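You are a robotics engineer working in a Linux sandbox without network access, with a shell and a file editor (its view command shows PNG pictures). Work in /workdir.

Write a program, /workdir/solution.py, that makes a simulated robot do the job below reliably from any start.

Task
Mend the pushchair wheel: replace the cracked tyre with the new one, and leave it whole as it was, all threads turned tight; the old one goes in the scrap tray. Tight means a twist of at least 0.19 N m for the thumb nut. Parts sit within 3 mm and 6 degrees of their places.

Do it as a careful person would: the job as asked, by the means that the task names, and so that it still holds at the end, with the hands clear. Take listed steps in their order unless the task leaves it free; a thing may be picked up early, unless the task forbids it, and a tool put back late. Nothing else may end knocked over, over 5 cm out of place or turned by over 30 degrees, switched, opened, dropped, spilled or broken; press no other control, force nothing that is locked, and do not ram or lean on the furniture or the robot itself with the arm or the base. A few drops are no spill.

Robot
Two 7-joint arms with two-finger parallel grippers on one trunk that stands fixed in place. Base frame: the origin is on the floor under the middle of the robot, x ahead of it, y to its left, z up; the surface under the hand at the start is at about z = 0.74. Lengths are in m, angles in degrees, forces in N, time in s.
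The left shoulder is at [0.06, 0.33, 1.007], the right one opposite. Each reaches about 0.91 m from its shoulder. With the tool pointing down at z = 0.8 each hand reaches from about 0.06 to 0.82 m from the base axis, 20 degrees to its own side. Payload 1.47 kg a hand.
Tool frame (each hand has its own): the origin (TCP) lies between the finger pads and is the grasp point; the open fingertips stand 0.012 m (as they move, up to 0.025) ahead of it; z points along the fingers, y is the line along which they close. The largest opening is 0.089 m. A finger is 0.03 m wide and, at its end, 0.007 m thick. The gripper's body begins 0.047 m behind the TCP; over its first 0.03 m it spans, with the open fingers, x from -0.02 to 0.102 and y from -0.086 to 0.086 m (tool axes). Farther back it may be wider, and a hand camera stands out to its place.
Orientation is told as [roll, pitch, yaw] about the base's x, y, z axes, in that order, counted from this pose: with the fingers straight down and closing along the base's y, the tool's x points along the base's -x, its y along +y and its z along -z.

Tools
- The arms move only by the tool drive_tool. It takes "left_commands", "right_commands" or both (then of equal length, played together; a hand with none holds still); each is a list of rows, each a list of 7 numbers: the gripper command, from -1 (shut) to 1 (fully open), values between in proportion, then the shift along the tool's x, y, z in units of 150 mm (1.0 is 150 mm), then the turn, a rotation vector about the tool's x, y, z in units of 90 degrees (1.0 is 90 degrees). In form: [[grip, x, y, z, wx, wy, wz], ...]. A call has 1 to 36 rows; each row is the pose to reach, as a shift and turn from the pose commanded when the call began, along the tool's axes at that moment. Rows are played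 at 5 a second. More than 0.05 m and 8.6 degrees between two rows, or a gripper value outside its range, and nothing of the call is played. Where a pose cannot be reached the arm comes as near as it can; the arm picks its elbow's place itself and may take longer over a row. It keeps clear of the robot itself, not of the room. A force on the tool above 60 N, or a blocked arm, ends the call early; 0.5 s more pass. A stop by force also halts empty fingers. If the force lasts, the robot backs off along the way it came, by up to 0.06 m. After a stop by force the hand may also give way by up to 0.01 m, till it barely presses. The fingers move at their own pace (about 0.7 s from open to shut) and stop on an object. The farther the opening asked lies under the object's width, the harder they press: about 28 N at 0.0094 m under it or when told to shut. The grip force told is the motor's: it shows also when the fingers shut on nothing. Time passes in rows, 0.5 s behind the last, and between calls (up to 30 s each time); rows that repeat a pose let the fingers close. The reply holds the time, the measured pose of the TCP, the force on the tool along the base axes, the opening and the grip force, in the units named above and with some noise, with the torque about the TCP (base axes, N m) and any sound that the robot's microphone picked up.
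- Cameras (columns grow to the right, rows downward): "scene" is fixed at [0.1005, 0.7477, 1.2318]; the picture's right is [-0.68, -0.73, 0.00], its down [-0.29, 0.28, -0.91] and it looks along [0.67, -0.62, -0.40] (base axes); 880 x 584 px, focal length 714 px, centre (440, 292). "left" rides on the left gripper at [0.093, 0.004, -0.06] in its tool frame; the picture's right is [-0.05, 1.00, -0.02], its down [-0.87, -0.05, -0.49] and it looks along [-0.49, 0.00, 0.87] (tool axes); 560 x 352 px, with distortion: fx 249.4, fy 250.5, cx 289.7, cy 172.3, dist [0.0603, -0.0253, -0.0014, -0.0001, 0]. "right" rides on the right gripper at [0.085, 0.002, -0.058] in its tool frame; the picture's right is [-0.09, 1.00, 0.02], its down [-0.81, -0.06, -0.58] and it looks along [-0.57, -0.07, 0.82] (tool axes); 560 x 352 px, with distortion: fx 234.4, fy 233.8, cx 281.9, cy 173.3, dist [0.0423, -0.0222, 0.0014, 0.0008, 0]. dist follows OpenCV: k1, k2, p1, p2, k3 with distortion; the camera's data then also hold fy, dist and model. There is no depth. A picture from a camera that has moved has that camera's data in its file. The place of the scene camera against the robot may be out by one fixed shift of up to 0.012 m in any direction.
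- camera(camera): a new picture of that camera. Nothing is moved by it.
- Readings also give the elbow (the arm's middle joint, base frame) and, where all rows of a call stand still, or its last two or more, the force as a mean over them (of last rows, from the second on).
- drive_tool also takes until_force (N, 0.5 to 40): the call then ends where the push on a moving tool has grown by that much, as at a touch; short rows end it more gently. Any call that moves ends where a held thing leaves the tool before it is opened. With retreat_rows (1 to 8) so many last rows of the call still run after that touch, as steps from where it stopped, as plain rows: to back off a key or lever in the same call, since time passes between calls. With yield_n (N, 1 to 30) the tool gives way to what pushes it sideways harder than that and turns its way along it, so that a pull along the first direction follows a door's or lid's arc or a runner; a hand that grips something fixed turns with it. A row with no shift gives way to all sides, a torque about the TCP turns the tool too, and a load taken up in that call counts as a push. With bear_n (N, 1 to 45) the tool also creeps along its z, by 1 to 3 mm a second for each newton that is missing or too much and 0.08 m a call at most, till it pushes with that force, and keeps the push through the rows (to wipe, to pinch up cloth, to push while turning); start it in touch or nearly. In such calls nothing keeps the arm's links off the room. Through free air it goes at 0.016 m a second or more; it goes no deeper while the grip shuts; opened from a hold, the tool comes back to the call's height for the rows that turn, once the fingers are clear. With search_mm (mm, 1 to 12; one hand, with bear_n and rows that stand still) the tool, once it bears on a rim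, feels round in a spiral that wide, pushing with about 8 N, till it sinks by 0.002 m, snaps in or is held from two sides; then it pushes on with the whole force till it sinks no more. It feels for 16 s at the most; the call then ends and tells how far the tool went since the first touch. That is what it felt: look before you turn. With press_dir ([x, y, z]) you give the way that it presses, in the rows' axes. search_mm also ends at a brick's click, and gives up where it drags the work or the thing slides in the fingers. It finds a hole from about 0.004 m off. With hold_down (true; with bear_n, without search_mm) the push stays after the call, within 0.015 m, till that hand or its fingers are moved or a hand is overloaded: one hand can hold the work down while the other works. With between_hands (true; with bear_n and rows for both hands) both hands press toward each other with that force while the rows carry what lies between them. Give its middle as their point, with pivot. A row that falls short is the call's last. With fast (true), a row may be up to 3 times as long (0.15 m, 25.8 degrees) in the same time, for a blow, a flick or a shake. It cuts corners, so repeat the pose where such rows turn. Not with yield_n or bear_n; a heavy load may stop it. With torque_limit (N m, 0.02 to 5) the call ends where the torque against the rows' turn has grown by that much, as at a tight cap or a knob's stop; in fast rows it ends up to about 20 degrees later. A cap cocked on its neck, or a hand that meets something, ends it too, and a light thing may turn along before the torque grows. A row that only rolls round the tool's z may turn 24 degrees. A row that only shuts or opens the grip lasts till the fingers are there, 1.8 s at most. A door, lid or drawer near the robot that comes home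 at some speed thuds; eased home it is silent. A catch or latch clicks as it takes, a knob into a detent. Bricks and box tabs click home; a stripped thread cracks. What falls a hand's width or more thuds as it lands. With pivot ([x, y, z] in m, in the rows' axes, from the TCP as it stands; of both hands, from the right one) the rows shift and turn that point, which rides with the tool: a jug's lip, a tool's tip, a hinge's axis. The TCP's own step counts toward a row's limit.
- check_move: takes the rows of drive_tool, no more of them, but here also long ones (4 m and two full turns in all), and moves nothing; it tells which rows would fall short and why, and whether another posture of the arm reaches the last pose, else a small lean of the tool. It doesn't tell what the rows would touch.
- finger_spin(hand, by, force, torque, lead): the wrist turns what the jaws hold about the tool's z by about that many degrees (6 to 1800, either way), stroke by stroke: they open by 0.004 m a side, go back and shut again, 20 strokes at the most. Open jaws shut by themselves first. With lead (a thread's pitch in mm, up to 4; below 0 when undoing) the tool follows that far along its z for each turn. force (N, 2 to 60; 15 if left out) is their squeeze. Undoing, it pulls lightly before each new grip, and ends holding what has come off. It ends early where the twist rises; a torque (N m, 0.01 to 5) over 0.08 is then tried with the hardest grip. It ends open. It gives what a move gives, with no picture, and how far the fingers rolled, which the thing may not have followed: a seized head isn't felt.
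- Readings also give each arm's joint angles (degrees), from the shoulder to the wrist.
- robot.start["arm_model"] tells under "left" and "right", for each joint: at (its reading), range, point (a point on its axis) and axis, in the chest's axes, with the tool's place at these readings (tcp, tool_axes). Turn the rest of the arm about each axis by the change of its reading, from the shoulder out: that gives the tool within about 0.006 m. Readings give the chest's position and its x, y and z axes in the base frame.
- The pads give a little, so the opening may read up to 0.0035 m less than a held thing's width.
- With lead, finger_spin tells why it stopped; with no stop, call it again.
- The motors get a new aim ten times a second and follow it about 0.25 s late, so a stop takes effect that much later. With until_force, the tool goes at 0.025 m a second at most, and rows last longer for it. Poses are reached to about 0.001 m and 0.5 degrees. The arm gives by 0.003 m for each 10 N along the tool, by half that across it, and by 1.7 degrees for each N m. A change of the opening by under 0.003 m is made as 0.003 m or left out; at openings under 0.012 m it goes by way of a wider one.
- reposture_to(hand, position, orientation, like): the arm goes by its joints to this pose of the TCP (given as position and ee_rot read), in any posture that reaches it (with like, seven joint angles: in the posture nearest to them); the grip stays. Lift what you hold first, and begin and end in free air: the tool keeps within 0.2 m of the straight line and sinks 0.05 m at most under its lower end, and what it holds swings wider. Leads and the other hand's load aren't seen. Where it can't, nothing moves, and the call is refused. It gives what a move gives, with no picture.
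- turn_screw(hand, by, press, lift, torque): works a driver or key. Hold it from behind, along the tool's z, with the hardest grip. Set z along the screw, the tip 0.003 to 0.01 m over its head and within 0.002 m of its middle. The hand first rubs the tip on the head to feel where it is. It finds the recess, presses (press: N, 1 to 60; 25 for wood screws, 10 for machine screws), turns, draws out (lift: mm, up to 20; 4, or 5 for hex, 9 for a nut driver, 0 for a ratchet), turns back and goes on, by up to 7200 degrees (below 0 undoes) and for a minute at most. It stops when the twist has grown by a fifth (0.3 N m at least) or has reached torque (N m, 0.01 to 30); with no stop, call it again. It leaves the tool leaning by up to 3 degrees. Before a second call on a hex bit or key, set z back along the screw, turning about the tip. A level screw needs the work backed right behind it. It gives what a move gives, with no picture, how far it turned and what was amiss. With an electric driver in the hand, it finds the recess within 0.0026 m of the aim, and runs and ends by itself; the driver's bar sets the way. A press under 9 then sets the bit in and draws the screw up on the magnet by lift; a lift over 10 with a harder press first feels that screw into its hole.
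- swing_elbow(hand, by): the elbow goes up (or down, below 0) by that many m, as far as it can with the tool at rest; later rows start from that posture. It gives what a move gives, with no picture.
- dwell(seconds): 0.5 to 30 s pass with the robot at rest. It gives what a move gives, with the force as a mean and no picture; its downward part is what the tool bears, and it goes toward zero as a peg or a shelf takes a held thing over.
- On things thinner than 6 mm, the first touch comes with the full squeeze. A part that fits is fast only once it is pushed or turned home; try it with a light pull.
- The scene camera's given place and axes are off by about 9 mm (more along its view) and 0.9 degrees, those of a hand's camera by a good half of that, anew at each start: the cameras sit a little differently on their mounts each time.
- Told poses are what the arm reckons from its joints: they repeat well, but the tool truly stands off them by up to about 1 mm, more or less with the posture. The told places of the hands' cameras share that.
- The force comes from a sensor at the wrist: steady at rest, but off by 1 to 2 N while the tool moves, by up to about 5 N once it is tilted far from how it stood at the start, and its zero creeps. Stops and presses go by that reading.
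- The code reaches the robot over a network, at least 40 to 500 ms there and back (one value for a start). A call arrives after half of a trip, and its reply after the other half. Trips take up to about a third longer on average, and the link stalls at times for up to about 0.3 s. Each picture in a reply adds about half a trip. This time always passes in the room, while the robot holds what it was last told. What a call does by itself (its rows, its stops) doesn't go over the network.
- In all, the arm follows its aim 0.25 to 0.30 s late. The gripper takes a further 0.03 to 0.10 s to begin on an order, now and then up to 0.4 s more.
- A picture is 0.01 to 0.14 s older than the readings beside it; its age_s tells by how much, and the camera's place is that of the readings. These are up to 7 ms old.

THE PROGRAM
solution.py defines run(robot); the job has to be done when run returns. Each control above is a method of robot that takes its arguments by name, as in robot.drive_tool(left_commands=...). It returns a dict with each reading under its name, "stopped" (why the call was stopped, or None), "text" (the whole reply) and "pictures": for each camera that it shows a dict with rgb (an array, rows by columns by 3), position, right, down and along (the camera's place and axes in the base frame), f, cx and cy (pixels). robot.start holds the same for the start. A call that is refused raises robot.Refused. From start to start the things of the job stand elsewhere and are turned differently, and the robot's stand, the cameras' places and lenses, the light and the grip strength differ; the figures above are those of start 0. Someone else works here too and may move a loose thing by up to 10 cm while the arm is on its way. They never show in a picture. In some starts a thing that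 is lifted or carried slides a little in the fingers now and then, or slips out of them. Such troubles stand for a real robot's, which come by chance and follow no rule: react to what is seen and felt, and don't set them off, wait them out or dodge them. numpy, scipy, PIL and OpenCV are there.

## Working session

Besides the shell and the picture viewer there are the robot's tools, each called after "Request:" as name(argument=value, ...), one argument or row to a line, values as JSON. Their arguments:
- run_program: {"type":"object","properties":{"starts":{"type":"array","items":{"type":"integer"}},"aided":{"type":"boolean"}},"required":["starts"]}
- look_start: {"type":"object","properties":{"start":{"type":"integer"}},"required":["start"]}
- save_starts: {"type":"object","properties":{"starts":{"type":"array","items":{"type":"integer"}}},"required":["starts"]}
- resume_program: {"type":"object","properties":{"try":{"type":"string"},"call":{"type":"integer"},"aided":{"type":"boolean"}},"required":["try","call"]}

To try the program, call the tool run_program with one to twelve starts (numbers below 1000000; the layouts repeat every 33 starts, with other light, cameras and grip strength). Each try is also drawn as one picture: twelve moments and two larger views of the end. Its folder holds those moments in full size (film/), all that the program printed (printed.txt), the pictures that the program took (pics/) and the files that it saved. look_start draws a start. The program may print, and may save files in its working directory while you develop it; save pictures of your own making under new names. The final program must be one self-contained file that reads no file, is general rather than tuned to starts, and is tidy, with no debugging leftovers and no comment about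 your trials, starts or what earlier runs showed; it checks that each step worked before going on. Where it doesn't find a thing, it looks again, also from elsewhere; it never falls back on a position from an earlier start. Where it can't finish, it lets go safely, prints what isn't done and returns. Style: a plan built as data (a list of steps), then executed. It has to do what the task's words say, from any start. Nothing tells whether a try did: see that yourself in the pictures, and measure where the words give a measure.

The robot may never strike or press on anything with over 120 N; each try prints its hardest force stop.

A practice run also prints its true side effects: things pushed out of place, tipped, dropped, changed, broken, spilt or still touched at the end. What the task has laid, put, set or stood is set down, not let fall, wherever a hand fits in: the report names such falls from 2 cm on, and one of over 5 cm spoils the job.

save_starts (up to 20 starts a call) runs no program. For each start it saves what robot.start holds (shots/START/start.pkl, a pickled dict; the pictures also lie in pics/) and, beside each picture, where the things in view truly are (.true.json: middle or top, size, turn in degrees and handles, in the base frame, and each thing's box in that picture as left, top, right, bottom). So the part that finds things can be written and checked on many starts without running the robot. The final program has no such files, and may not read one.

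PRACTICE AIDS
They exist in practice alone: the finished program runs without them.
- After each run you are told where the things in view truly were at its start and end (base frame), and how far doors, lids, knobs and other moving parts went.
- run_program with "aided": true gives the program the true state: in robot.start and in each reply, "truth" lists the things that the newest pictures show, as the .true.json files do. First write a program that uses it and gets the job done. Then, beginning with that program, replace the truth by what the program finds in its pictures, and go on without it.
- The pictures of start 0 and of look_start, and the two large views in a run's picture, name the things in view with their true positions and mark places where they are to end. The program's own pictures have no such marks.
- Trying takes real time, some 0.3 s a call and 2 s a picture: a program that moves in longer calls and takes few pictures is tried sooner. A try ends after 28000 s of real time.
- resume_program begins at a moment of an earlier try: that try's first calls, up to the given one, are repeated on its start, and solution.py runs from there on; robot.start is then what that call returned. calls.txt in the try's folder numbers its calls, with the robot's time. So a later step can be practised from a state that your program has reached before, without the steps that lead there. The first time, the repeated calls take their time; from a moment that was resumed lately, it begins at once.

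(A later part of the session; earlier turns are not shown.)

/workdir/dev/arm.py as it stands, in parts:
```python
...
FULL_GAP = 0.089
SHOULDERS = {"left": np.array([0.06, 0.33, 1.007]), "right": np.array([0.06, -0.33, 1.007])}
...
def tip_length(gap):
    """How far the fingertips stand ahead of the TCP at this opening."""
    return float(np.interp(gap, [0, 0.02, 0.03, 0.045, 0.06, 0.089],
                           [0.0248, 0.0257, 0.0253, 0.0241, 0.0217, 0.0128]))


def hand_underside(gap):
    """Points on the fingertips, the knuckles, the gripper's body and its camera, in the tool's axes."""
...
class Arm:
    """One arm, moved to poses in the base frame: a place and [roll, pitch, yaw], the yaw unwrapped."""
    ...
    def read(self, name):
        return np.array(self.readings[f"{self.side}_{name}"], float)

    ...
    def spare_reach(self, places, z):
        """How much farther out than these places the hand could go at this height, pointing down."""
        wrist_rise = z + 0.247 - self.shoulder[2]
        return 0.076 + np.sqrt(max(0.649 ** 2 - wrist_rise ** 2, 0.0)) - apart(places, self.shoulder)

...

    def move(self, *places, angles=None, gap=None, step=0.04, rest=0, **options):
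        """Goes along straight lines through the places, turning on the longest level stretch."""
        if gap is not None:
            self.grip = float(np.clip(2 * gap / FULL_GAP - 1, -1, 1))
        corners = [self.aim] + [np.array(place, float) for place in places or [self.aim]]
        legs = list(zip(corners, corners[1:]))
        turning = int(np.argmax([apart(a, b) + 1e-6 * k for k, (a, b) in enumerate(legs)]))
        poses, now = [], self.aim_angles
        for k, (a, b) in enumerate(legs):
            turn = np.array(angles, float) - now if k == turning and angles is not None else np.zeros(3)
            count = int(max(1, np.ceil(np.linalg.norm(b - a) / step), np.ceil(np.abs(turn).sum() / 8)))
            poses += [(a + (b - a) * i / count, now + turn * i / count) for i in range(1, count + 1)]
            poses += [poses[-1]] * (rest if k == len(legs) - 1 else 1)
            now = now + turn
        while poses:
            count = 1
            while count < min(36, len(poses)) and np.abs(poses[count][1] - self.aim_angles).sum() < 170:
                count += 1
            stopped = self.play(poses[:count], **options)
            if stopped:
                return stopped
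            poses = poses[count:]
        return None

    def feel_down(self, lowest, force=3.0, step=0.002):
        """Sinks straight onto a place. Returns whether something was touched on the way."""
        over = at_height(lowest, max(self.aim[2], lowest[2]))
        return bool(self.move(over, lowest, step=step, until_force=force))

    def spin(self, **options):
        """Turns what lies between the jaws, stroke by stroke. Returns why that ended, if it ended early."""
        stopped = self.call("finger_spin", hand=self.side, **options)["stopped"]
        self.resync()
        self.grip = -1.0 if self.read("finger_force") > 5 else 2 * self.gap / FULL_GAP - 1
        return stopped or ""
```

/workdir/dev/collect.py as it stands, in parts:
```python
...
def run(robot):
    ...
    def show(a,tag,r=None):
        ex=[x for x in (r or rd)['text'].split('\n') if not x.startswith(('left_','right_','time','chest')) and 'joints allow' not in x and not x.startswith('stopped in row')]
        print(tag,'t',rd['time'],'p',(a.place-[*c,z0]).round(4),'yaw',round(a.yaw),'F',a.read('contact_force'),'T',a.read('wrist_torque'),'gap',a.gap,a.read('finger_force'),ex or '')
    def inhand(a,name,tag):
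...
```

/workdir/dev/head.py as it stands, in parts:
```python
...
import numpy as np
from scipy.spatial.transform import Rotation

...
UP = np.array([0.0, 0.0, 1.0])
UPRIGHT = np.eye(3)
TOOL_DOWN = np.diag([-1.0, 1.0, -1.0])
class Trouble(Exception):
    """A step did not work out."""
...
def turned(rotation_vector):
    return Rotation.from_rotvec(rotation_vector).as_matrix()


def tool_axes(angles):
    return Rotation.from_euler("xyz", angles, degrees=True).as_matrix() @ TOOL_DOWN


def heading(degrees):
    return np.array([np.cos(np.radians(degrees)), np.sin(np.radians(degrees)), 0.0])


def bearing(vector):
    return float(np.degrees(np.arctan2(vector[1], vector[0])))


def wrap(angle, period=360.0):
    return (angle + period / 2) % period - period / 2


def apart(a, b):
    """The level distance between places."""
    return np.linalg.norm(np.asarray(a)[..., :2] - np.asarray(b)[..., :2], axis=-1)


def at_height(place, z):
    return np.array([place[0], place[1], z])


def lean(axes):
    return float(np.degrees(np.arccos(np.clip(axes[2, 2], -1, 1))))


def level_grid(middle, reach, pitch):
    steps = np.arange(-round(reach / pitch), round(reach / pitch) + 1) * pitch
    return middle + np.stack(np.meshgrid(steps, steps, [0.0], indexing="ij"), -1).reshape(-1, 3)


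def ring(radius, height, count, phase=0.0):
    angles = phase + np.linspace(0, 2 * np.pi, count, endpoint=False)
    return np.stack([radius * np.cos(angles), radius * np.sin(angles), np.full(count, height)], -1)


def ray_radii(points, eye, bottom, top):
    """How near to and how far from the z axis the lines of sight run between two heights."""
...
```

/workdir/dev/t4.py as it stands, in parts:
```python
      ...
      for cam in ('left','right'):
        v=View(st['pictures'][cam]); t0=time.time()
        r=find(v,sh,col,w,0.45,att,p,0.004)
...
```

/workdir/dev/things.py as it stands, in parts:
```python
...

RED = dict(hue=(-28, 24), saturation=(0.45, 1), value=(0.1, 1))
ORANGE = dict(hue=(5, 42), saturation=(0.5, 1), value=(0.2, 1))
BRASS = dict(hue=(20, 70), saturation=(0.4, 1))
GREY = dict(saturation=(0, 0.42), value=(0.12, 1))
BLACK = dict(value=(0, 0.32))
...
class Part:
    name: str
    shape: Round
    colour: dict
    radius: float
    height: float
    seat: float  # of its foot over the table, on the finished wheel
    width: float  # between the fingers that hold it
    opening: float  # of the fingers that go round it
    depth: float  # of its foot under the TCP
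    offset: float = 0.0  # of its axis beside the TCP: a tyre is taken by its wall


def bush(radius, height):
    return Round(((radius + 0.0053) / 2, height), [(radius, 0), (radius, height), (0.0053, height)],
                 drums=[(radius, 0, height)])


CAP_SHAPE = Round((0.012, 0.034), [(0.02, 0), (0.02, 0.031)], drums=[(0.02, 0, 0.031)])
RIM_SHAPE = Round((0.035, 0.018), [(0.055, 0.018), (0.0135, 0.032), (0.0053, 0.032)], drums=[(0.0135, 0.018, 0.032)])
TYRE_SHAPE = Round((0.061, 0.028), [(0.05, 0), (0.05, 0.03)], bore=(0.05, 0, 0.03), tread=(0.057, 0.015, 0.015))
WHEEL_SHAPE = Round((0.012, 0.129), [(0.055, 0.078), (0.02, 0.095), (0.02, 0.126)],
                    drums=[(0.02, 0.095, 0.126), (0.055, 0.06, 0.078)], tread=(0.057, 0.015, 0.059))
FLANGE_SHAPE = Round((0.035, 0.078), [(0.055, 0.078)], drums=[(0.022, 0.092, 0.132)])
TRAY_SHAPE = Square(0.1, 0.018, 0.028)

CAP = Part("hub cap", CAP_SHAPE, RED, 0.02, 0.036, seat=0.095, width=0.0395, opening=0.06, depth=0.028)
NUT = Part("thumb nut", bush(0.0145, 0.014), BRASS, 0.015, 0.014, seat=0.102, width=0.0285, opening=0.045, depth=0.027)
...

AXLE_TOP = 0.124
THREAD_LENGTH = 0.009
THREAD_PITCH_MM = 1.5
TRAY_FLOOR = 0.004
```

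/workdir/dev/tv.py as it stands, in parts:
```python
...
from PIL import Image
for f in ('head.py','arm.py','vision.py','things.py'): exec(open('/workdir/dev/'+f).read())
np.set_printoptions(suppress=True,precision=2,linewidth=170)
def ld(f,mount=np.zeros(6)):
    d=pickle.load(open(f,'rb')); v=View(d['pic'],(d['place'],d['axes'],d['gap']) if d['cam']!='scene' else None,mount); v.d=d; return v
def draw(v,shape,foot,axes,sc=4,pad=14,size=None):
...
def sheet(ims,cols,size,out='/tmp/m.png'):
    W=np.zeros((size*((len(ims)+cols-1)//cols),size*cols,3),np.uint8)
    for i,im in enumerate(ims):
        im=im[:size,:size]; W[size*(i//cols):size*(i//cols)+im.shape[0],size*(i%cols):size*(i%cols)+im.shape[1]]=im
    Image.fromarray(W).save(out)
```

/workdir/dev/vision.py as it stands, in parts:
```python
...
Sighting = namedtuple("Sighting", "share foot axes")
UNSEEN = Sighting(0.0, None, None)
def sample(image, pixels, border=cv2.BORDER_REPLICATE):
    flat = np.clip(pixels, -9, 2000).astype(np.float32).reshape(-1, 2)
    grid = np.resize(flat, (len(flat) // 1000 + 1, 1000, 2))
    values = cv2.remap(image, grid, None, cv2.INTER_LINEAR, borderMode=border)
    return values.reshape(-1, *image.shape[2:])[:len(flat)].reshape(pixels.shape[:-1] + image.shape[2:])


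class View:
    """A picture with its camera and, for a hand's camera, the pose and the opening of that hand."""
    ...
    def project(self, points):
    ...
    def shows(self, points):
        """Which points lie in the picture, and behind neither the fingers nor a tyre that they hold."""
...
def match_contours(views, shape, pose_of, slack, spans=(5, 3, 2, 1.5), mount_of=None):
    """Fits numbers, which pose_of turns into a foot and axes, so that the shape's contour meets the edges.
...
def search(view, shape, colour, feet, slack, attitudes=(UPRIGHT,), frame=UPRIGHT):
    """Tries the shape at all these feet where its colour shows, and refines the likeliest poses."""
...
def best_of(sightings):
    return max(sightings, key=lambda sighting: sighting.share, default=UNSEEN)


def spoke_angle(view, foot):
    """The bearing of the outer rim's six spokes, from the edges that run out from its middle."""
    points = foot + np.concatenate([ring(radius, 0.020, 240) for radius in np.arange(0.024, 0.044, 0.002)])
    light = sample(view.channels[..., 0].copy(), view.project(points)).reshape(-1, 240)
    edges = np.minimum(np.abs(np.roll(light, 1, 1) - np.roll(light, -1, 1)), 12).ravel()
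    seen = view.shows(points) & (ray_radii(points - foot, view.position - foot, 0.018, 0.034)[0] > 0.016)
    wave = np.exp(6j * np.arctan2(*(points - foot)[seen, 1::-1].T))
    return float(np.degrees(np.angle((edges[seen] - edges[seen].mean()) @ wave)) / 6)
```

```bash
cd /workdir/dev; python3 - <<'E'
s=open('arm.py').read()
a=s.index('    def move(self'); b=s.index('        while poses:')
s=s[:a]+'''    def move(self, *places, angles=None, gap=None, step=0.04, rest=0, **options):
        """Goes along straight lines through the places, turning on the way to the first."""
        if gap is not None:
            self.grip = float(np.clip(2 * gap / FULL_GAP - 1, -1, 1))
        angles = self.aim_angles if angles is None else np.array(angles, float)
        poses = [(self.aim, self.aim_angles)]
        for place in places or [self.aim]:
            start, start_angles = poses[-1]
            way, turn = place - start, angles - start_angles
            count = int(max(1, np.ceil(np.linalg.norm(way) / step), np.ceil(np.abs(turn).sum() / 8)))
            poses += [(start + way * k / count, start_angles + turn * k / count) for k in [*range(1, count + 1), count]]
        poses = poses[1:-1] + [poses[-1]] * rest
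'''+s[b:]
open('arm.py','w').write(s)
s=open('vision.py').read()
a=s.index('def spoke_angle')
s=s[:a]+'''def spoke_angle(views, foot):
    """The bearing of the outer rim's six spokes, from the edges that run out from its middle."""
    points = np.concatenate([ring(radius, 0.02, 240) for radius in np.arange(0.024, 0.044, 0.002)])
    wave, total = np.exp(6j * np.arctan2(points[:, 1], points[:, 0])), 0
    for view in views:
        light = sample(view.channels, view.project(foot + points))[:, 0].reshape(-1, 240)
        edges = np.minimum(np.abs(np.roll(light, 1, 1) - np.roll(light, -1, 1)), 12).ravel()
        seen = view.shows(foot + points) & (ray_radii(points, view.position - foot, 0.018, 0.072)[0] > 0.022)
        total += (edges[seen] - edges[seen].mean()) @ wave[seen] if seen.any() else 0
    return float(np.degrees(np.angle(total)) / 6)


class TableMap:
    """Where a picture shows bare table, apart from the known (foot, radius) things, and where clutter."""

    PITCH = 0.01

    def __init__(self, view, middle, known):
        self.cells = level_grid(middle, 0.5, self.PITCH)
        colours = sample(cv2.GaussianBlur(view.rgb, (0, 0), 1.5), view.project(self.cells)) + 1
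        light, tint = np.log(colours.sum(-1)), colours / colours.sum(-1, keepdims=True)
        seen = view.shows(self.cells)
        taken = np.any([apart(self.cells, foot) < radius for foot, radius in known], axis=0)
        usual = seen & ~taken & (apart(self.cells, middle) < 0.3) & (self.cells[:, 0] < middle[0])
        odd = seen & ~taken & ((np.linalg.norm(tint - np.median(tint[usual], 0), axis=-1) > 0.035)
                               | (np.abs(light - np.median(light[usual])) > 0.55))
        side = int(np.sqrt(len(self.cells)))
        odd = binary_opening(odd.reshape(side, side), np.ones((2, 2)))
        self.room = self.PITCH * distance_transform_edt(seen.reshape(side, side) & ~odd).ravel()
        heights = np.minimum(0.015 + 1.5 * self.PITCH * distance_transform_edt(odd)[odd], 0.27)
        self.clutter = self.cells[odd.ravel()] + heights[:, None] * UP

    def cluttered(self, places):
        return cKDTree(self.clutter[:, :2]).query(places[:, :2], distance_upper_bound=self.PITCH)[0] < self.PITCH

'''
open('vision.py','w').write(s)
s=open('head.py').read()
s=s.replace("from scipy.spatial.transform","from scipy.ndimage import binary_opening, distance_transform_edt\nfrom scipy.spatial import cKDTree\nfrom scipy.spatial.transform")
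open('head.py','w').write(s)
s=open('things.py').read()
s=s.replace('''    offset: float = 0.0  # of its axis beside the TCP: a tyre is taken by its wall
''','''    offset: float = 0.0  # of its axis beside the TCP: a tyre is taken by its wall
    entry: float = AXLE_TOP  # of its foot over the table, where it begins to slide on
    proud: float = 0.0  # over its seat, until it is turned or pressed home
''')
s=s.replace('''
AXLE_TOP = 0.124
THREAD_LENGTH = 0.009
THREAD_PITCH_MM = 1.5
TRAY_FLOOR = 0.004
''','')
s=s.replace('''RED = dict(''','''AXLE_TOP = 0.124
THREAD_PITCH_MM = 1.5
TRAY_FLOOR = 0.004

RED = dict(''',1)
a=s.index('CAP = Part(')
s=s[:a]+'''CAP = Part("hub cap", CAP_SHAPE, RED, 0.02, 0.036, seat=0.095, width=0.0395, opening=0.06, depth=0.028, proud=0.002)
NUT = Part("thumb nut", bush(0.0145, 0.014), BRASS, 0.015, 0.014, seat=0.102, width=0.0285, opening=0.045,
           depth=0.027, proud=0.009)
SPACER = Part("spacer", bush(0.011, 0.01), GREY, 0.011, 0.01, seat=0.092, width=0.0215, opening=0.04, depth=0.0275)
RIM = Part("outer rim", RIM_SHAPE, GREY, 0.055, 0.032, seat=0.06, width=0.027, opening=0.042, depth=0.0485)
OLD_TYRE, NEW_TYRE = (Part(name, TYRE_SHAPE, colour, 0.072, 0.03, seat=0.044, width=0.0215, opening=0.04,
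                           depth=0.0475, offset=0.061, entry=0.058)
                      for name, colour in (("cracked tyre", GREY), ("new tyre", BLACK)))

'''
open('things.py','w').write(s)
E
cat > job.py <<'E'

# ---------------------------------------------------------------- the work

TOLD_TABLE = 0.74
TRAVEL_HEIGHT = 0.185
WORKING_TURN = -60  # of the hand against the arm's bearing: the camera is then on the robot's side
SURE = 0.58  # the share of a contour that has to lie on edges
TIGHT = 0.3  # N m

Hold = namedtuple("Hold", "part foot axes")  # in the tool's axes


class Job:
    """What is known of the work, and the skills that the plan calls. Each step may be begun again."""

    def __init__(self, robot):
        self.robot = robot
        readings = dict(robot.start)
        self.arms = [Arm(robot, side, readings) for side in SHOULDERS]
        self.main = self.arm = self.arms[0]
        self.hub = np.array([0.55, 0.0, TOLD_TABLE])  # where the axle meets the table
        self.map = self.tray = self.hold = self.spokes = None
        self.poses = {}

    # ------------------------------------------------------------ getting about

    @property
    def table(self):
        return self.hub[2]

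    @property
    def travel_level(self):
        hanging = self.hold.foot[2] + AXLE_TOP + 0.013 if self.hold else 0.0
        return self.table + max(TRAVEL_HEIGHT, hanging)

    def partner(self, arm):
        return next(other for other in self.arms if other is not arm)

    def reaches(self, arm, part, foot):
        return arm.spare_reach(foot, self.table + TRAVEL_HEIGHT) + part.offset > 0.008

    def rise(self):
        if self.arm.aim[2] < self.travel_level - 0.003:
            self.arm.move(at_height(self.arm.aim, self.travel_level), step=0.01 if self.hold else 0.025)

    def travel(self, place, angles, gap=None):
        """Goes up, over everything on the table, and down to a pose."""
        self.rise()
        over = at_height(place, max(place[2], self.travel_level))
        self.arm.move(over, place, angles=angles, gap=gap, step=0.03 if self.hold else 0.04, rest=1)

    def hover(self, place, height, turn, gap=None):
        """Holds the hand over a place, or as near to that as it reaches."""
        place = at_height(place, self.table + height)
        azimuth = self.arm.azimuth(place)
        place += min(self.arm.spare_reach(place, place[2]) - 0.008, 0) * heading(azimuth)
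        self.travel(place, [0, 0, azimuth + turn], gap)

    def stand_aside(self, arm):
        self.arm = arm
        self.hover([0.27, self.hub[1] + np.copysign(0.5, arm.shoulder[1])], 0.33, -45)

    def work_with(self, arm):
        if arm is not self.arm:
            self.stand_aside(self.arm)
            self.arm = arm

    def begin_with(self, arm):
        self.stand_aside(self.partner(arm))
        self.main = self.arm = arm

    # ------------------------------------------------------------ looking

    def look(self):
        arm = self.arm
        picture = self.robot.camera(camera=arm.side)["pictures"][arm.side]
        return View(picture, (arm.place, arm.axes, arm.gap), arm.mount)

    def views_of(self, place, height, spread):
        """Pictures of a place, each from somewhere else."""
        for turn, aside, higher in ((WORKING_TURN, 0, 0), (-20, 1, 0), (-110, -1, 0), (-10, 0, 0.08)):
            self.hover(place + [0, aside * spread, 0], height + higher, turn)
            yield self.look()

    def on_wheel(self, part):
        foot = self.poses[part].foot
        return apart(foot, self.hub) < 0.015 and foot[2] > self.table + 0.03

    def seated(self, part, proud):
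        _, foot, axes = self.poses[part]
        return (self.on_wheel(part) and apart(foot, self.hub) < 0.003 and lean(axes) < 4
                and foot[2] < self.table + part.seat + proud + 0.0025)

    def in_tray(self, places, margin):
        return np.abs((places - self.tray.foot) @ self.tray.axes)[..., :2].max(-1) < 0.1 - margin

    def spot_on_axle(self, view, part):
        feet = self.hub + np.arange(part.seat - 0.002, part.entry + 0.004, 0.001)[:, None] * UP
        if not part.offset:
            return search(view, part.shape, part.colour, feet, [0.0003, 0.0003, 0.005, 0.01, 0.01, 0])
        attitudes = [UPRIGHT] + [turned(0.1 * axis) for axis in ring(1.0, 0.0, 8)]
        return search(view, part.shape, part.colour, feet, [0.003, 0.003, 0.005, 0.1, 0.1, 0], attitudes)

    def spot_on_table(self, view, part, middle, reach):
        feet = level_grid(at_height(middle, self.table), reach, 0.002)
        feet = feet[(apart(feet, self.hub) > 0.05) & ~self.map.cluttered(feet)]
        feet[self.in_tray(feet, 0.0), 2] += TRAY_FLOOR
        for other, pose in self.poses.items():
            if other is not part and other.shape is part.shape:
                feet = feet[apart(feet, pose.foot) > part.radius]
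        return search(view, part.shape, part.colour, feet, [0.005, 0.005, 0.0003, 0, 0, 0])

    def spot(self, view, part, reach):
        """Looks for a part on the axle and round its last place, and notes where it is. Returns whether seen."""
        last = self.poses[part]
        seen = self.spot_on_table(view, part, last.foot, reach)
        if not any(other.shape is part.shape and self.on_wheel(other) for other in self.poses if other is not part):
            seen = best_of([seen, self.spot_on_axle(view, part)])
        if seen.share < SURE:
            return False
        self.poses[part] = seen._replace(axes=seen.axes @ turned(np.radians(bearing(last.axes[:, 0])) * UP))
        return True

    def locate(self, part):
        for reach, height in ((0.13, TRAVEL_HEIGHT), (0.4, 0.26)):
            for view in self.views_of(self.poses[part].foot, height, reach / 2):
                if self.spot(view, part, reach):
                    if part is RIM:
                        self.note_spokes(view)
                    return
        raise Trouble(f"the {part.name} is not to be seen")

    def note_spokes(self, view):
        pose = self.poses[RIM]
        turn = wrap(spoke_angle([view], pose.foot) - self.spokes - bearing(pose.axes[:, 0]), 60)
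        self.poses[RIM] = pose._replace(axes=pose.axes @ turned(np.radians(turn) * UP))

    def spot_tray(self, view, middle, reach):
        attitudes = [turned(np.radians(angle) * UP) for angle in range(0, 90, 5)]
        feet = level_grid(at_height(middle, self.table), reach, 0.004)
        if self.hold:
            view.tyre_in_hand = self.held_pose()
        seen = search(view, TRAY_SHAPE, ORANGE, feet, [0.01, 0.01, 0.002, 0, 0, 0.1], attitudes)
        if seen.share > SURE + 0.1:
            self.tray = seen
        return seen is self.tray

    def locate_tray(self):
        if not any(self.spot_tray(view, self.tray.foot, 0.15) for view in self.views_of(self.tray.foot, 0.24, 0.1)):
            raise Trouble("the scrap tray is not to be seen")

    def calibrate(self, shape, colour, crisp_shape, foot):
        """Sees a round thing from all sides, which tells both its foot and how the camera sits on the hand."""
        views = []
        for height, turns in ((0.215, (-40, -160, -280)), (0.16, (-280, -160, -40))):
            for turn in turns:
                place = at_height(foot, self.table + height)
                place += min(self.arm.spare_reach(place, place[2]) - 0.008, 0) * heading(self.arm.azimuth(foot))
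                self.arm.move(place, angles=[0, 0, self.arm.azimuth(foot) + turn], gap=FULL_GAP, rest=2)
                views.append(self.look())
        feet = level_grid(foot, 0.03, 0.002)
        sightings = [search(view, shape, colour, feet, [0.005, 0.005, 0.005, 0, 0, 0]) for view in views]
        if sum(seen.share > 0.5 for seen in sightings) < 4:
            raise Trouble("the hand's camera does not show the work clearly")
        start = at_height(np.mean([seen.foot for seen in sightings if seen.share > 0.5], axis=0), foot[2])
        numbers, share = match_contours(views, crisp_shape, lambda n: (start + [n[0], n[1], 0], UPRIGHT),
                                        [0.01] * 2 + [0.005] * 3 + [0.01] * 3, (12, 8, 5, 3, 2, 1.5, 1.5),
                                        mount_of=lambda n: n[2:])
        if share < SURE:
            raise Trouble("the hand camera's pictures do not agree")
        self.arm.mount = numbers[2:]
        return start + [numbers[0], numbers[1], 0], views

    # ------------------------------------------------------------ making room

    def obstacles(self, but=None):
        """Upright drums round all that stands on the table, as rows of x, y, top and radius."""
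        drums = [(*(self.hub + top * UP), radius) for top, radius in ((0.015, 0.088), (0.08, 0.074), (0.131, 0.02))]
        drums += [(*(self.tray.foot + self.tray.axes @ point), 0.003) for point in TRAY_SHAPE.points]
        drums += [(*(pose.foot + part.height * UP), part.radius) for part, pose in self.poses.items()
                  if part is not but and not self.on_wheel(part)]
        return np.array(drums + [(*point, 0.006) for point in self.map.clutter])

    def roomiest(self, part, foot, holds):
        """The hold and the yaw that leave the hand most room when the part is at this foot."""
        drums, underside, options = self.obstacles(but=part), hand_underside(part.opening), []
        drums = drums[apart(drums, foot) < 0.3]
        for hold in holds:
            for turn in range(-350, 0, 10):
                yaw = self.arm.azimuth(foot) + turn
                axes = tool_axes([0, 0, yaw])
                place = foot - axes @ hold.foot
                points = (place + underside @ axes.T)[:, None]
                room = np.maximum(apart(points, drums) - drums[:, 3], points[..., 2] - drums[:, 2]).min(1, initial=1)
                spare = self.arm.spare_reach(place, self.travel_level)
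                cost = 1e4 * (np.maximum(0.015 - room, 0) ** 2).sum() + 1e4 * max(0.006 - spare, 0)
                options.append((cost - 10 * spare + abs(turn - WORKING_TURN) / 200, hold, yaw))
        return min(options, key=lambda option: option[0])[1:]

    def free_spot(self, radius, arms, but=None):
        """A bare place near the wheel, well within reach, with room for the fingers round it."""
        cells, drums = self.map.cells, self.obstacles(but)
        usable = (self.map.room > radius) & (apart(cells, self.hub) < 0.4) & ~self.in_tray(cells, 0.0)
        cells, room = cells[usable], self.map.room[usable]
        room = np.minimum(room + 0.015, (apart(cells[:, None], drums) - drums[:, 3]).min(1)) - radius
        spare = np.min([arm.spare_reach(cells, self.table + TRAVEL_HEIGHT) for arm in arms], axis=0)
        far = apart(cells, self.hub)
        merit = 8 * np.minimum(room, 0.05) + 2 * np.minimum(spare, 0.11) - np.abs(far - 0.16)
        merit[(room < 0.012) | (spare < -radius / 2)] = -np.inf
        if not np.isfinite(merit).any():
            raise Trouble("there is no room on the table")
        return at_height(cells[merit.argmax()], self.table)

    # ------------------------------------------------------------ handling

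    def held_pose(self):
        return self.arm.place + self.arm.axes @ self.hold.foot, self.arm.axes @ self.hold.axes

    def hand_pose(self, foot, yaw):
        """Where the hand has to be for the held part to stand upright at this foot."""
        x, y, z = TOOL_DOWN @ self.hold.axes[:, 2]
        tilt = np.clip(np.degrees([np.arctan2(y, z), -np.arctan2(x, np.hypot(y, z))]), -20, 20)
        return foot - tool_axes([*tilt, yaw]) @ self.hold.foot, [*tilt, yaw]

    def gripping(self, part):
        return self.arm.gap > 0.35 * part.width and self.arm.read("finger_force") > 5

    def require_grip(self):
        if not self.gripping(self.hold.part):
            raise Trouble(f"the {self.hold.part.name} has slipped out of the fingers")

    def check_hold(self):
        """Sees how the part sits in the fingers now. Returns whether that could be made out."""
        self.require_grip()
        part, view, frame = self.hold.part, self.look(), self.arm.axes
        foot, axes = self.held_pose()
        slack = [0.004, 0.001, 0.004, 0.1, 0.1, 0] if part.offset else [0.0007, 0.0002, 0.004, 0.01, 0.04, 0]
        seen = fit_pose(view, part.shape, foot, axes, slack, frame)
        if seen.share < 0.8:
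            shifts = [(x, 0, z) for x in np.arange(-0.01, 0.011, 0.001) for z in np.arange(-0.01, 0.017, 0.001)]
            attitudes = [turned(np.radians(angle) * frame[:, 1]) @ axes for angle in range(-30, 31, 5)]
            slid = search(view, part.shape, part.colour, foot + np.array(shifts) @ frame.T, slack, attitudes, frame)
            seen = slid if slid.share > seen.share + 0.08 else seen
        if seen.share > 0.45:
            self.hold = Hold(part, (seen.foot - self.arm.place) @ frame, frame.T @ seen.axes)
        return seen.share > 0.45

    def pick(self, part):
        """Takes a part from where it was last seen, looking again on the way down, and lifts it."""
        arm, foot = self.arm, self.poses[part].foot
        holds = [Hold(part, np.array([0, side, part.depth]), None) for side in {part.offset, -part.offset}]
        hold, yaw = self.roomiest(part, foot, holds)
        reach_in = tool_axes([0, 0, yaw]) @ hold.foot
        clear = part.height + 0.01 + tip_length(part.opening) - part.depth
        self.travel(foot - reach_in + clear * UP, [0, 0, yaw], part.opening)
        if not self.spot(self.look(), part, 0.13) or np.linalg.norm(self.poses[part].foot - foot) > 0.005:
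            raise Trouble(f"the {part.name} is no longer where it was")
        foot = self.poses[part].foot
        if self.on_wheel(part) and self.seated(part, 0.0):
            foot = self.hub + part.seat * UP
        if arm.feel_down(foot - reach_in, 4, step=0.004) and arm.place[2] > foot[2] + part.depth + 0.003:
            raise Trouble(f"the fingers met something on the way to the {part.name}")
        if fit_pose(self.look(), part.shape, foot, self.poses[part].axes, [0.002] * 3 + [0] * 3).share < 0.4:
            raise Trouble(f"the {part.name} is not between the fingers")
        in_hand = (foot - arm.place) @ arm.axes
        if part is NUT and self.on_wheel(NUT):
            self.unscrew()
        else:
            arm.move(gap=0)
        if not self.gripping(part) or abs(arm.gap - part.width) > 0.005:
            raise Trouble(f"the fingers did not get hold of the {part.name}")
        in_hand[1] = np.copysign(part.offset and 0.06, hold.foot[1])
        self.hold = Hold(part, in_hand, arm.axes.T @ self.poses[part].axes)
        if not self.on_wheel(part) and apart(foot, self.hub) < part.radius + 0.075:
            lifted = arm.aim + 0.005 * UP
            arm.move(lifted, lifted + 0.02 * heading(bearing(foot - self.hub)), step=0.005)
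        self.rise()
        self.check_hold()

    def follow_nut(self):
        """Sets the open fingers level with the nut, wherever it stands on its thread."""
        seen = self.spot_on_axle(self.look(), NUT)
        if seen.share > SURE:
            self.poses[NUT] = seen
        self.arm.move(at_height(self.hub, self.poses[NUT].foot[2] + NUT.depth), angles=[0, 0, self.arm.yaw],
                      gap=NUT.opening, step=0.005)

    def unscrew(self):
        for _ in range(8):
            if "come off" in self.arm.spin(by=-1800, force=40, lead=-THREAD_PITCH_MM):
                return
            self.follow_nut()
        raise Trouble("the thumb nut does not come off")

    def release(self):
        part = self.hold.part
        self.poses[part] = Sighting(1.0, *self.held_pose())
        self.arm.move(gap=self.arm.gap + 0.014)
        self.hold = None
        self.rise()

    def carry(self, foot, yaw):
        """Brings the held part over a place. Returns whether its hold could be made out there."""
        place, angles = self.hand_pose(foot, yaw)
        self.travel(at_height(place, self.travel_level), angles)
        return self.check_hold()

    def lower(self, foot, yaw):
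        place, angles = self.hand_pose(foot, yaw)
        self.arm.move(at_height(place, self.arm.aim[2]), place, angles=angles, step=0.02, rest=1)

    def set_down(self, foot, watch=lambda: None):
        """Stands the held part on a free place; watch looks at that place on the way down."""
        part = self.hold.part
        yaw = self.roomiest(part, foot, [self.hold])[1]
        self.carry(foot, yaw)
        watch()
        self.lower(foot + 0.035 * UP, yaw)
        watch()
        known = self.check_hold()
        touched = self.arm.feel_down(self.hand_pose(foot, yaw)[0] - 0.012 * UP)
        self.require_grip()
        if not touched or (known and self.held_pose()[0][2] > foot[2] + 0.01):
            raise Trouble(f"the {part.name} did not come to rest where it should")
        self.release()

    def park(self, *also_for):
        part = self.hold.part
        self.set_down(self.free_spot(part.radius, [self.arm, *also_for], but=part))
        self.locate(part)

    def take(self, part, carrier):
        """Gets a part into this arm's hand; one out of its reach is handed over by way of the table."""
        if self.hold and self.arm is not carrier:
            self.park(carrier)
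        if not self.hold and not self.reaches(carrier, part, self.poses[part].foot) or (
                not self.hold and carrier is not self.main and self.on_wheel(part)):
            self.pick_with(self.partner(carrier), part)
            self.park(carrier)
        if not self.hold:
            self.pick_with(carrier, part)

    def pick_with(self, arm, part):
        if not self.reaches(arm, part, self.poses[part].foot):
            raise Trouble(f"the {part.name} is out of reach")
        if arm is not self.arm:
            self.work_with(arm)
            if not arm.mount.any():
                self.hover(self.poses[part].foot, 0.215, -40)
                self.calibrate(part.shape, part.colour, part.shape, self.poses[part].foot)
            self.locate(part)
        self.pick(part)

    def put_on(self):
        """Slides the held part over the axle, turned as it was, and feels for the way in if it catches."""
        arm, part = self.arm, self.hold.part
        seat = self.hub + (part.seat + part.proud) * UP
        yaw = self.roomiest(part, seat, [self.hold])[1]
        if part in (RIM, SPACER, CAP):
            azimuth = arm.azimuth(self.hub)
            turn = wrap(180 - azimuth - bearing((TOOL_DOWN @ self.hold.axes)[:, 0])) - 180
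            yaw = azimuth + np.clip(turn, -355, -5)
        if not self.carry(seat, yaw) or lean(TOOL_DOWN @ self.hold.axes) > 12:
            self.park()
            raise Trouble(f"the {part.name} sat askew in the fingers")
        self.lower(self.hub + (part.entry + 0.008) * UP, yaw)
        self.check_hold()
        home = self.hand_pose(seat, yaw)[0]
        arm.move(at_height(home, arm.aim[2]), angles=self.hand_pose(seat, yaw)[1])
        arm.feel_down(home - 0.005 * UP)
        self.require_grip()
        if arm.place[2] > home[2] + 0.004:
            arm.move(rest=2, bear_n=6, search_mm=5)
            self.require_grip()
        if arm.place[2] > home[2] + 0.004:
            raise Trouble(f"the {part.name} did not slide on")
        self.release()

    # ------------------------------------------------------------ the plan's steps

    def find_wheel(self):
        def spot_wheel(view):
            return search(view, WHEEL_SHAPE, RED, level_grid(self.hub, 0.6, 0.002), [0.01] * 3 + [0] * 3)

        wheel = best_of(spot_wheel(View(picture)) for picture in self.robot.start["pictures"].values())
        for arm in self.arms:
            if wheel.share < SURE:
                self.begin_with(arm)
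                ahead = self.hub + [-0.1, arm.shoulder[1] / 2, 0]
                wheel = next((seen for seen in map(spot_wheel, self.views_of(ahead, 0.33, 0.15))
                              if seen.share > SURE), UNSEEN)
        if wheel.share < SURE:
            raise Trouble("the wheel is not to be seen")
        self.hub = at_height(wheel.foot, TOLD_TABLE)
        self.begin_with(min(self.arms, key=lambda arm: apart(arm.shoulder, self.hub)))

    def survey(self):
        """Finds the new tyre, the tray and the bare parts of the table, and the wheel again."""
        views, slack = [], [0.01, 0.01, 0.005, 0, 0, 0]
        for view in self.views_of(self.hub - 0.18 * heading(self.arm.azimuth(self.hub)), 0.36, 0.18):
            views.append(view)
            wheel = best_of(search(v, WHEEL_SHAPE, RED, level_grid(self.hub, 0.08, 0.002), slack) for v in views)
            feet = level_grid(self.hub, 0.5, 0.002)
            tyre = best_of(search(v, TYRE_SHAPE, BLACK, feet[apart(feet, self.hub) > 0.1], slack) for v in views)
            self.spot_tray(view, self.hub, 0.5)
            if self.tray and min(wheel.share, tyre.share) > SURE:
                self.hub, self.poses[NEW_TYRE] = at_height(wheel.foot, self.table), tyre
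                known = [(self.hub, 0.11), (tyre.foot, 0.1), (self.tray.foot, 0.165)]
                self.map = TableMap(views[0], self.hub, known)
                return
        raise Trouble("the wheel, the new tyre and the scrap tray are not all to be seen")

    def feel_table(self):
        spot = self.free_spot(0.02, [self.arm]) + tip_length(0) * UP
        self.travel(spot + 0.03 * UP, [0, 0, self.arm.azimuth(spot) + WORKING_TURN], gap=0)
        heights = []
        for _ in range(2):
            if not self.arm.feel_down(spot - 0.03 * UP):
                raise Trouble("the fingers did not meet the table")
            heights.append(self.arm.place[2] - tip_length(0))
            self.arm.move(self.arm.aim + 0.008 * UP)
        if np.ptp(heights) > 0.0015:
            raise Trouble("two touches of the table disagree")
        self.hub = at_height(self.hub, np.mean(heights))
        self.poses[NEW_TYRE] = self.poses[NEW_TYRE]._replace(foot=at_height(self.poses[NEW_TYRE].foot, self.table))

    def measure_axle(self):
        self.hover(self.hub, 0.215, -40)
        self.hub, views = self.calibrate(WHEEL_SHAPE, RED, FLANGE_SHAPE, self.hub)
        self.spokes = spoke_angle(views, self.hub + RIM.seat * UP)
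        for part in (CAP, NUT, SPACER, RIM, OLD_TYRE):
            self.poses[part] = Sighting(1.0, self.hub + part.seat * UP, UPRIGHT)

    def set_aside(self, part):
        if not self.hold:
            self.locate(part)
            if not self.on_wheel(part):
                return
            self.pick(part)
        self.park()

    def scrap(self, part):
        def scrapped():
            self.locate(part)
            return self.in_tray(self.poses[part].foot, 0.065)

        def watch_tray():
            if self.spot_tray(self.look(), goal, 0.13) and apart(self.tray.foot, goal) > 0.012:
                raise Trouble("the scrap tray is no longer where it was")

        if not self.hold:
            self.locate_tray()
            if scrapped():
                return
        carriers = [arm for arm in (self.main, self.partner(self.main)) if self.reaches(arm, part, self.tray.foot)]
        if not carriers:
            raise Trouble("the scrap tray is out of reach")
        self.take(part, carriers[0])
        self.locate_tray()
        goal = at_height(self.tray.foot, self.table + TRAY_FLOOR)
        self.set_down(goal, watch_tray)
        self.locate_tray()
        if not scrapped():
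            raise Trouble(f"the {part.name} does not lie in the tray")

    def mount(self, part):
        if not self.hold:
            self.work_with(self.main)
            self.locate(part)
            if self.seated(part, part.proud):
                return
        self.take(part, self.main)
        self.put_on()
        self.locate(part)
        if not self.seated(part, part.proud):
            raise Trouble(f"the {part.name} does not sit in its place")

    def tighten(self):
        arm = self.arm
        self.mount(NUT)
        angles = [0, 0, arm.azimuth(self.hub) + WORKING_TURN]
        self.travel(at_height(self.hub, self.poses[NUT].foot[2] + NUT.depth), angles, NUT.opening)
        for _ in range(8):
            stopped = arm.spin(by=1800, force=20, lead=THREAD_PITCH_MM, torque=TIGHT)
            self.follow_nut()
            if "twist" in stopped:
                break
        if not self.seated(NUT, 0.0):
            self.set_aside(NUT)
            raise Trouble("the thumb nut did not run down to its seat")
        arm.move(angles=angles, rest=1)
        slack = arm.read("wrist_torque")[2]
        arm.move(gap=0)
        for _ in range(15):
            arm.move(angles=arm.aim_angles - [0, 0, 0.4])
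            if arm.read("wrist_torque")[2] - slack > 0.85 * TIGHT:
                arm.move(gap=NUT.opening)
                return self.rise()
        raise Trouble("the thumb nut does not resist a twist yet")

    def press_cap(self):
        arm = self.arm
        self.mount(CAP)
        top = self.hub + (CAP.seat + CAP.height + tip_length(0)) * UP
        for force in (28, 40):
            arm.move(gap=0)
            self.travel(top + 0.008 * UP, [0, 0, arm.azimuth(self.hub) + WORKING_TURN])
            arm.feel_down(top - 0.02 * UP, force, step=0.001)
            self.rise()
            if arm.sounds and "snap" in arm.sounds[-1]:
                break
        else:
            raise Trouble("the hub cap did not snap home")
        arm.move(gap=CAP.opening)
        self.locate(CAP)
        if not self.seated(CAP, 0.0):
            raise Trouble("the hub cap does not sit in its place")

    def withdraw(self):
        self.stand_aside(self.arm)

    # ------------------------------------------------------------ after a trouble

    def recover(self):
        """Keeps a part that is still held, else opens the fingers, and lifts the hand clear."""
        if self.hold and not self.gripping(self.hold.part):
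            self.poses[self.hold.part] = Sighting(0.0, *self.held_pose())
            self.hold = None
        if not self.hold:
            self.arm.move(gap=max(self.arm.gap + 0.012, 0.04))
        self.rise()

    def let_go(self):
        if self.hold:
            self.set_down(self.free_spot(self.hold.part.radius, [self.arm], but=self.hold.part))
        self.withdraw()


# ---------------------------------------------------------------- the plan

PLAN = [
    ("find the wheel", Job.find_wheel),
    ("look over the table", Job.survey),
    ("feel the table's height", Job.feel_table),
    ("measure where the axle is", Job.measure_axle),
    ("pull the hub cap off", Job.set_aside, CAP),
    ("unscrew the thumb nut", Job.set_aside, NUT),
    ("take the spacer off", Job.set_aside, SPACER),
    ("take the outer rim off", Job.set_aside, RIM),
    ("put the cracked tyre in the scrap tray", Job.scrap, OLD_TYRE),
    ("fit the new tyre", Job.mount, NEW_TYRE),
    ("fit the outer rim", Job.mount, RIM),
    ("fit the spacer", Job.mount, SPACER),
    ("fit the thumb nut and turn it tight", Job.tighten),
    ("fit the hub cap and press it home", Job.press_cap),
    ("take the hands clear", Job.withdraw),
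]
TRIES = 5


def attempt(job, title, action, *arguments):
    """Runs one action. Returns whether it worked."""
    try:
        action(job, *arguments)
        return True
    except (Trouble, job.robot.Refused) as trouble:
        print(f"Trying to {title}: {trouble}")
        return False


def run(robot):
    job = Job(robot)
    for number, step in enumerate(PLAN):
        for _ in range(TRIES):
            if attempt(job, *step):
                break
            attempt(job, "lift the hand clear", Job.recover)
        else:
            attempt(job, "let go", Job.let_go)
            print("Not done:", "; ".join(title for title, *_ in PLAN[number:]))
            return
    print("The wheel is mended, and the cracked tyre lies in the scrap tray.")
E
cat > debug.py <<'E'


# ---------------------------------------------------------------- DEBUG (not in the final file)
import pickle as _pickle, traceback as _tb
np.set_printoptions(suppress=True, precision=1, linewidth=200)
_T = {}; _N = [0]; _J = []; _LAST = [None]
_NAME = {'spacer': 'axle spacer'}
def _now(): return _J[0].arm.readings['time'] if _J else 0
def _log(*a): print('  [%5.0f]' % _now(), *a)
def _true(part):
    t = _T.get(_NAME.get(part.name, part.name))
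    return (np.array(t['centre']) - part.height / 2 * UP, t) if t else (None, None)
def _terr(part, foot):
    f, t = _true(part)
    return '' if f is None else 'err %s tilt %s yaw %s' % ((foot - f) * 1000, t['tilt'], t['yaw'])
def _look(self):
    arm = self.arm
    r = self.robot.camera(camera=arm.side)
    for t in r.get('truth') or []: _T[t['name']] = t
    pic = r['pictures'][arm.side]
    tag = [f.name for f in _tb.extract_stack() if f.name not in ('_look', 'w', '<genexpr>', 'views_of')][-1]
    _pickle.dump({'tag': tag, 'cam': arm.side, 'pic': pic, 'place': arm.place, 'axes': arm.axes, 'gap': arm.gap, 'truth': dict(_T), 'z0': self.table,
                  'hub': self.hub, 'mount': arm.mount, 'hold': self.hold and (self.hold.part.name, self.hold.foot, self.hold.axes)}, open('v%03d_%s.pkl' % (_N[0], tag), 'wb'))
    _N[0] += 1
    return View(pic, (arm.place, arm.axes, arm.gap), arm.mount)
Job.look = _look
def _after(cls, name, fn):
    old = getattr(cls, name)
    def w(self, *a, **k):
        r = old(self, *a, **k); fn(self, r, *a, **k); return r
    setattr(cls, name, w)
def _init(self, r, robot):
    _J.append(self)
    for t in robot.start.get('truth') or []: _T[t['name']] = t
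_after(Job, '__init__', _init)
def _call(self, r, control, **k):
    ex = [x for x in r['text'].split('\n') if x and not x.startswith(('left_', 'right_', 'time', 'chest', 'truth')) and 'joints allow' not in x]
    if control != 'drive_tool' or 'bear_n' in k or [x for x in ex if 'push on the tool' not in x and 'grew' not in x and not x.startswith('stopped in row')]:
        _log(control, [q for q in k if 'commands' not in q], ex, 'p', (self.place - _J[0].hub) * 1000, 'yaw %.0f' % self.yaw, 'F', self.read('contact_force'), 'gap %.1f' % (self.gap * 1000))
_after(Arm, 'call', _call)
_after(Arm, 'feel_down', lambda s, r, low, *a, **k: _log('feel', r, 'rel', (s.place - low) * 1000, 'h %.1f' % (1000 * (s.place[2] - _J[0].table)), 'F', s.read('contact_force'), 'gap %.1f' % (s.gap * 1000)))
_after(Job, 'spot', lambda s, r, v, p, reach: _log('v%03d' % (_N[0] - 1), 'spot', p.name, r, '%.2f' % s.poses[p].share, (s.poses[p].foot - s.hub) * 1000, 'lean %.1f yaw %.1f' % (lean(s.poses[p].axes), bearing(s.poses[p].axes[:, 0])), _terr(p, s.poses[p].foot)))
_after(Job, 'spot_tray', lambda s, r, *a: _log('v%03d' % (_N[0] - 1), 'tray', r, s.tray and ('%.2f' % s.tray.share, (s.tray.foot - s.hub) * 1000, 'scrap' in _T and (s.tray.foot - _T['scrap']['top'])[:2] * 1000)))
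_fp = fit_pose
def fit_pose(*a, **k):
    r = _fp(*a, **k); _LAST.append(r.share); return r
_ch = Job.check_hold
def _check(s):
    del _LAST[:]; r = _ch(s); x, y, z = TOOL_DOWN @ s.hold.axes[:, 2]
    _log('v%03d' % (_N[0] - 1), 'hold', s.hold.part.name, r, '%.2f/%.2f' % (_LAST[0], max(_LAST)), s.hold.foot * 1000, 'lean', np.degrees([y, x]), 'gap %.1f' % (s.arm.gap * 1000), _terr(s.hold.part, s.held_pose()[0]))
    return r
Job.check_hold = _check
_after(Job, 'roomiest', lambda s, r, p, f, h: _log('roomiest', p.name, (f - s.hub) * 1000, 'turn %.0f' % (r[1] - s.arm.azimuth(f)), 'side', np.sign(r[0].foot[1]) if p.offset else ''))
_after(Job, 'calibrate', lambda s, r, *a: _log('cal', s.arm.side, r[0] * 1000, s.arm.mount[:3] * 1000, np.degrees(s.arm.mount[3:]), 'hub cap' in _T and (r[0] - [*_T['hub cap']['centre'][:2], _T['new tyre']['foot_top_z'][0]]) * 1000))
def _map(s, r):
    n = 101; im = np.clip(s.map.room * 3000, 0, 255).reshape(n, n); im = np.dstack([im] * 3).astype(np.uint8)
    im.reshape(-1, 3)[s.map.cluttered(s.map.cells + 0.001)] = (0, 0, 255); cv2.imwrite('map.png', cv2.resize(im[::-1, ::-1], None, fx=3, fy=3, interpolation=cv2.INTER_NEAREST))
_after(Job, 'survey', _map)
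_after(Job, 'tighten', lambda s, r: _log('tight done'))
_mv = Arm.move
def _move(s, *p, **k):
    if k.get('gap') == NUT.opening and not p and s.grip < -0.9: _log('twist at release', s.read('wrist_torque') * 100)
    return _mv(s, *p, **k)
Arm.move = _move
_att = attempt
def attempt(job, title, action, *a):
    print('==', title, '%.0f' % _now())
    return _att(job, title, getattr(Job, action.__name__, action) if action.__name__ != 'w' else action, *a)
E
cat > build.sh <<'E'
#!/bin/bash
cd /workdir/dev
if [ "$1" = final ]; then cat head.py arm.py vision.py things.py job.py > ../solution.py; else cat head.py arm.py vision.py things.py job.py debug.py > ../solution.py; fi
python3 -c "import ast;ast.parse(open('/workdir/solution.py').read())" && (python3 -m pyflakes ../solution.py 2>/dev/null; wc -l ../solution.py)
E
chmod +x build.sh; ./build.sh; cd /workdir; python3 -c "import solution"
```

```text
1176 ../solution.py
```

Request:
run_program(
  starts=[6],
  aided=true,
)

```text
start 6: the program ran to its end; ended at 154 s after 88 calls; force stops 0; side effects: none; picture: runs/011_start6/film.png
truly, at the start (base frame, m): new tyre middle [0.686, 0.392, 0.751], turned 28.0 degrees; outer rim middle [0.71, 0.136, 0.812], turned -82.0 degrees; hub cap middle [0.71, 0.136, 0.849], turned -82.0 degrees; cracked tyre middle [0.71, 0.136, 0.795], turned -82.0 degrees; scrap top [0.655, -0.113, 0.74], turned -111.0 degrees; scrap tray middle [0.655, -0.113, 0.75], turned -111.0 degrees
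truly, at the end (base frame, m): new tyre middle [0.686, 0.392, 0.751], turned 28.0 degrees; outer rim middle [0.71, 0.136, 0.812], turned -82.0 degrees; hub cap middle [0.71, 0.136, 0.849], turned -82.0 degrees; cracked tyre middle [0.71, 0.136, 0.795], turned -82.0 degrees; scrap top [0.655, -0.113, 0.74], turned -111.0 degrees
== find the wheel 0
== look over the table 4
  [   13] v000 tray True ('0.94', array([ -41.7, -257.3,    1.1]), array([ -1.7, -10.4]))
  [   17] v001 tray True ('0.90', array([ -36.2, -261.2,    0.8]), array([  3.8, -14.3]))
== feel the table's height 17
  [   27] feel True rel [ 1.   0.  25.6] h 20.4 F [0.  0.  0.1] gap 0.0
  [   30] feel True rel [ 0.2  0.4 25.8] h 20.6 F [0.  0.  0.4] gap 0.0
== measure where the axle is 31
Trying to measure where the axle is: the hand's camera does not show the work clearly
== lift the hand clear 55
== measure where the axle is 57
Trying to measure where the axle is: the hand's camera does not show the work clearly
== lift the hand clear 78
== measure where the axle is 80
Trying to measure where the axle is: the hand's camera does not show the work clearly
== lift the hand clear 101
== measure where the axle is 103
Trying to measure where the axle is: the hand's camera does not show the work clearly
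== lift the hand clear 124
== measure where the axle is 126
Trying to measure where the axle is: the hand's camera does not show the work clearly
== lift the hand clear 147
== let go 149
Not done: measure where the axle is; pull the hub cap off; unscrew the thumb nut; take the spacer off; take the outer rim off; put the cracked tyre in the scrap tray; fit the new tyre; fit the outer rim; fit the spacer; fit the thumb nut and turn it tight; fit the hub cap and press it home; take the hands clear
```

```bash
cd /workdir/dev; ls ../runs/011_start6 | head -20; cat > t7.py <<'E'
exec(open('/workdir/dev/tv.py').read())
ims=[]
for f in sorted(glob.glob('/workdir/runs/011_start6/v00[0-7]*.pkl')):
    v=ld(f); hub=v.d['hub']
    s=search(v,WHEEL_SHAPE,RED,level_grid(hub,0.03,0.002),[.005,.005,.005,0,0,0])
    print(f[-18:],hub,v.d['place'],s.share,s.foot)
    ims.append(draw(v,WHEEL_SHAPE,s.foot if s.share else hub,UPRIGHT,size=400))
sheet(ims,4,400)
E
python3 t7.py
```

```text
calls.txt
film
film.png
map.png
pics
printed.txt
solution.py
v000_survey.pkl
v001_survey.pkl
v002_calibrate.pkl
v003_calibrate.pkl
v004_calibrate.pkl
v005_calibrate.pkl
v006_calibrate.pkl
v007_calibrate.pkl
v008_calibrate.pkl
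v009_calibrate.pkl
v010_calibrate.pkl
v011_calibrate.pkl
v012_calibrate.pkl
t6/v000_survey.pkl [0.7  0.13 0.74] [0.52 0.19 1.1 ] 0.875 [0.71 0.13 0.75]
t6/v001_survey.pkl [0.7  0.13 0.74] [0.52 0.37 1.1 ] 0.8534031413612565 [0.71 0.13 0.75]
v002_calibrate.pkl [0.71 0.13 0.74] [0.71 0.13 0.95] 0.5206896551724138 [0.71 0.13 0.74]
v003_calibrate.pkl [0.71 0.13 0.74] [0.71 0.13 0.95] 0.43478260869565216 [0.71 0.14 0.74]
v004_calibrate.pkl [0.71 0.13 0.74] [0.71 0.13 0.95] 0.4379310344827586 [0.71 0.13 0.74]
v005_calibrate.pkl [0.71 0.13 0.74] [0.71 0.13 0.9 ] 0.3471698113207547 [0.71 0.13 0.74]
v006_calibrate.pkl [0.71 0.13 0.74] [0.71 0.13 0.9 ] 0.32706766917293234 [0.71 0.14 0.74]
v007_calibrate.pkl [0.71 0.13 0.74] [0.71 0.13 0.9 ] 0.3886792452830189 [0.71 0.13 0.74]
```

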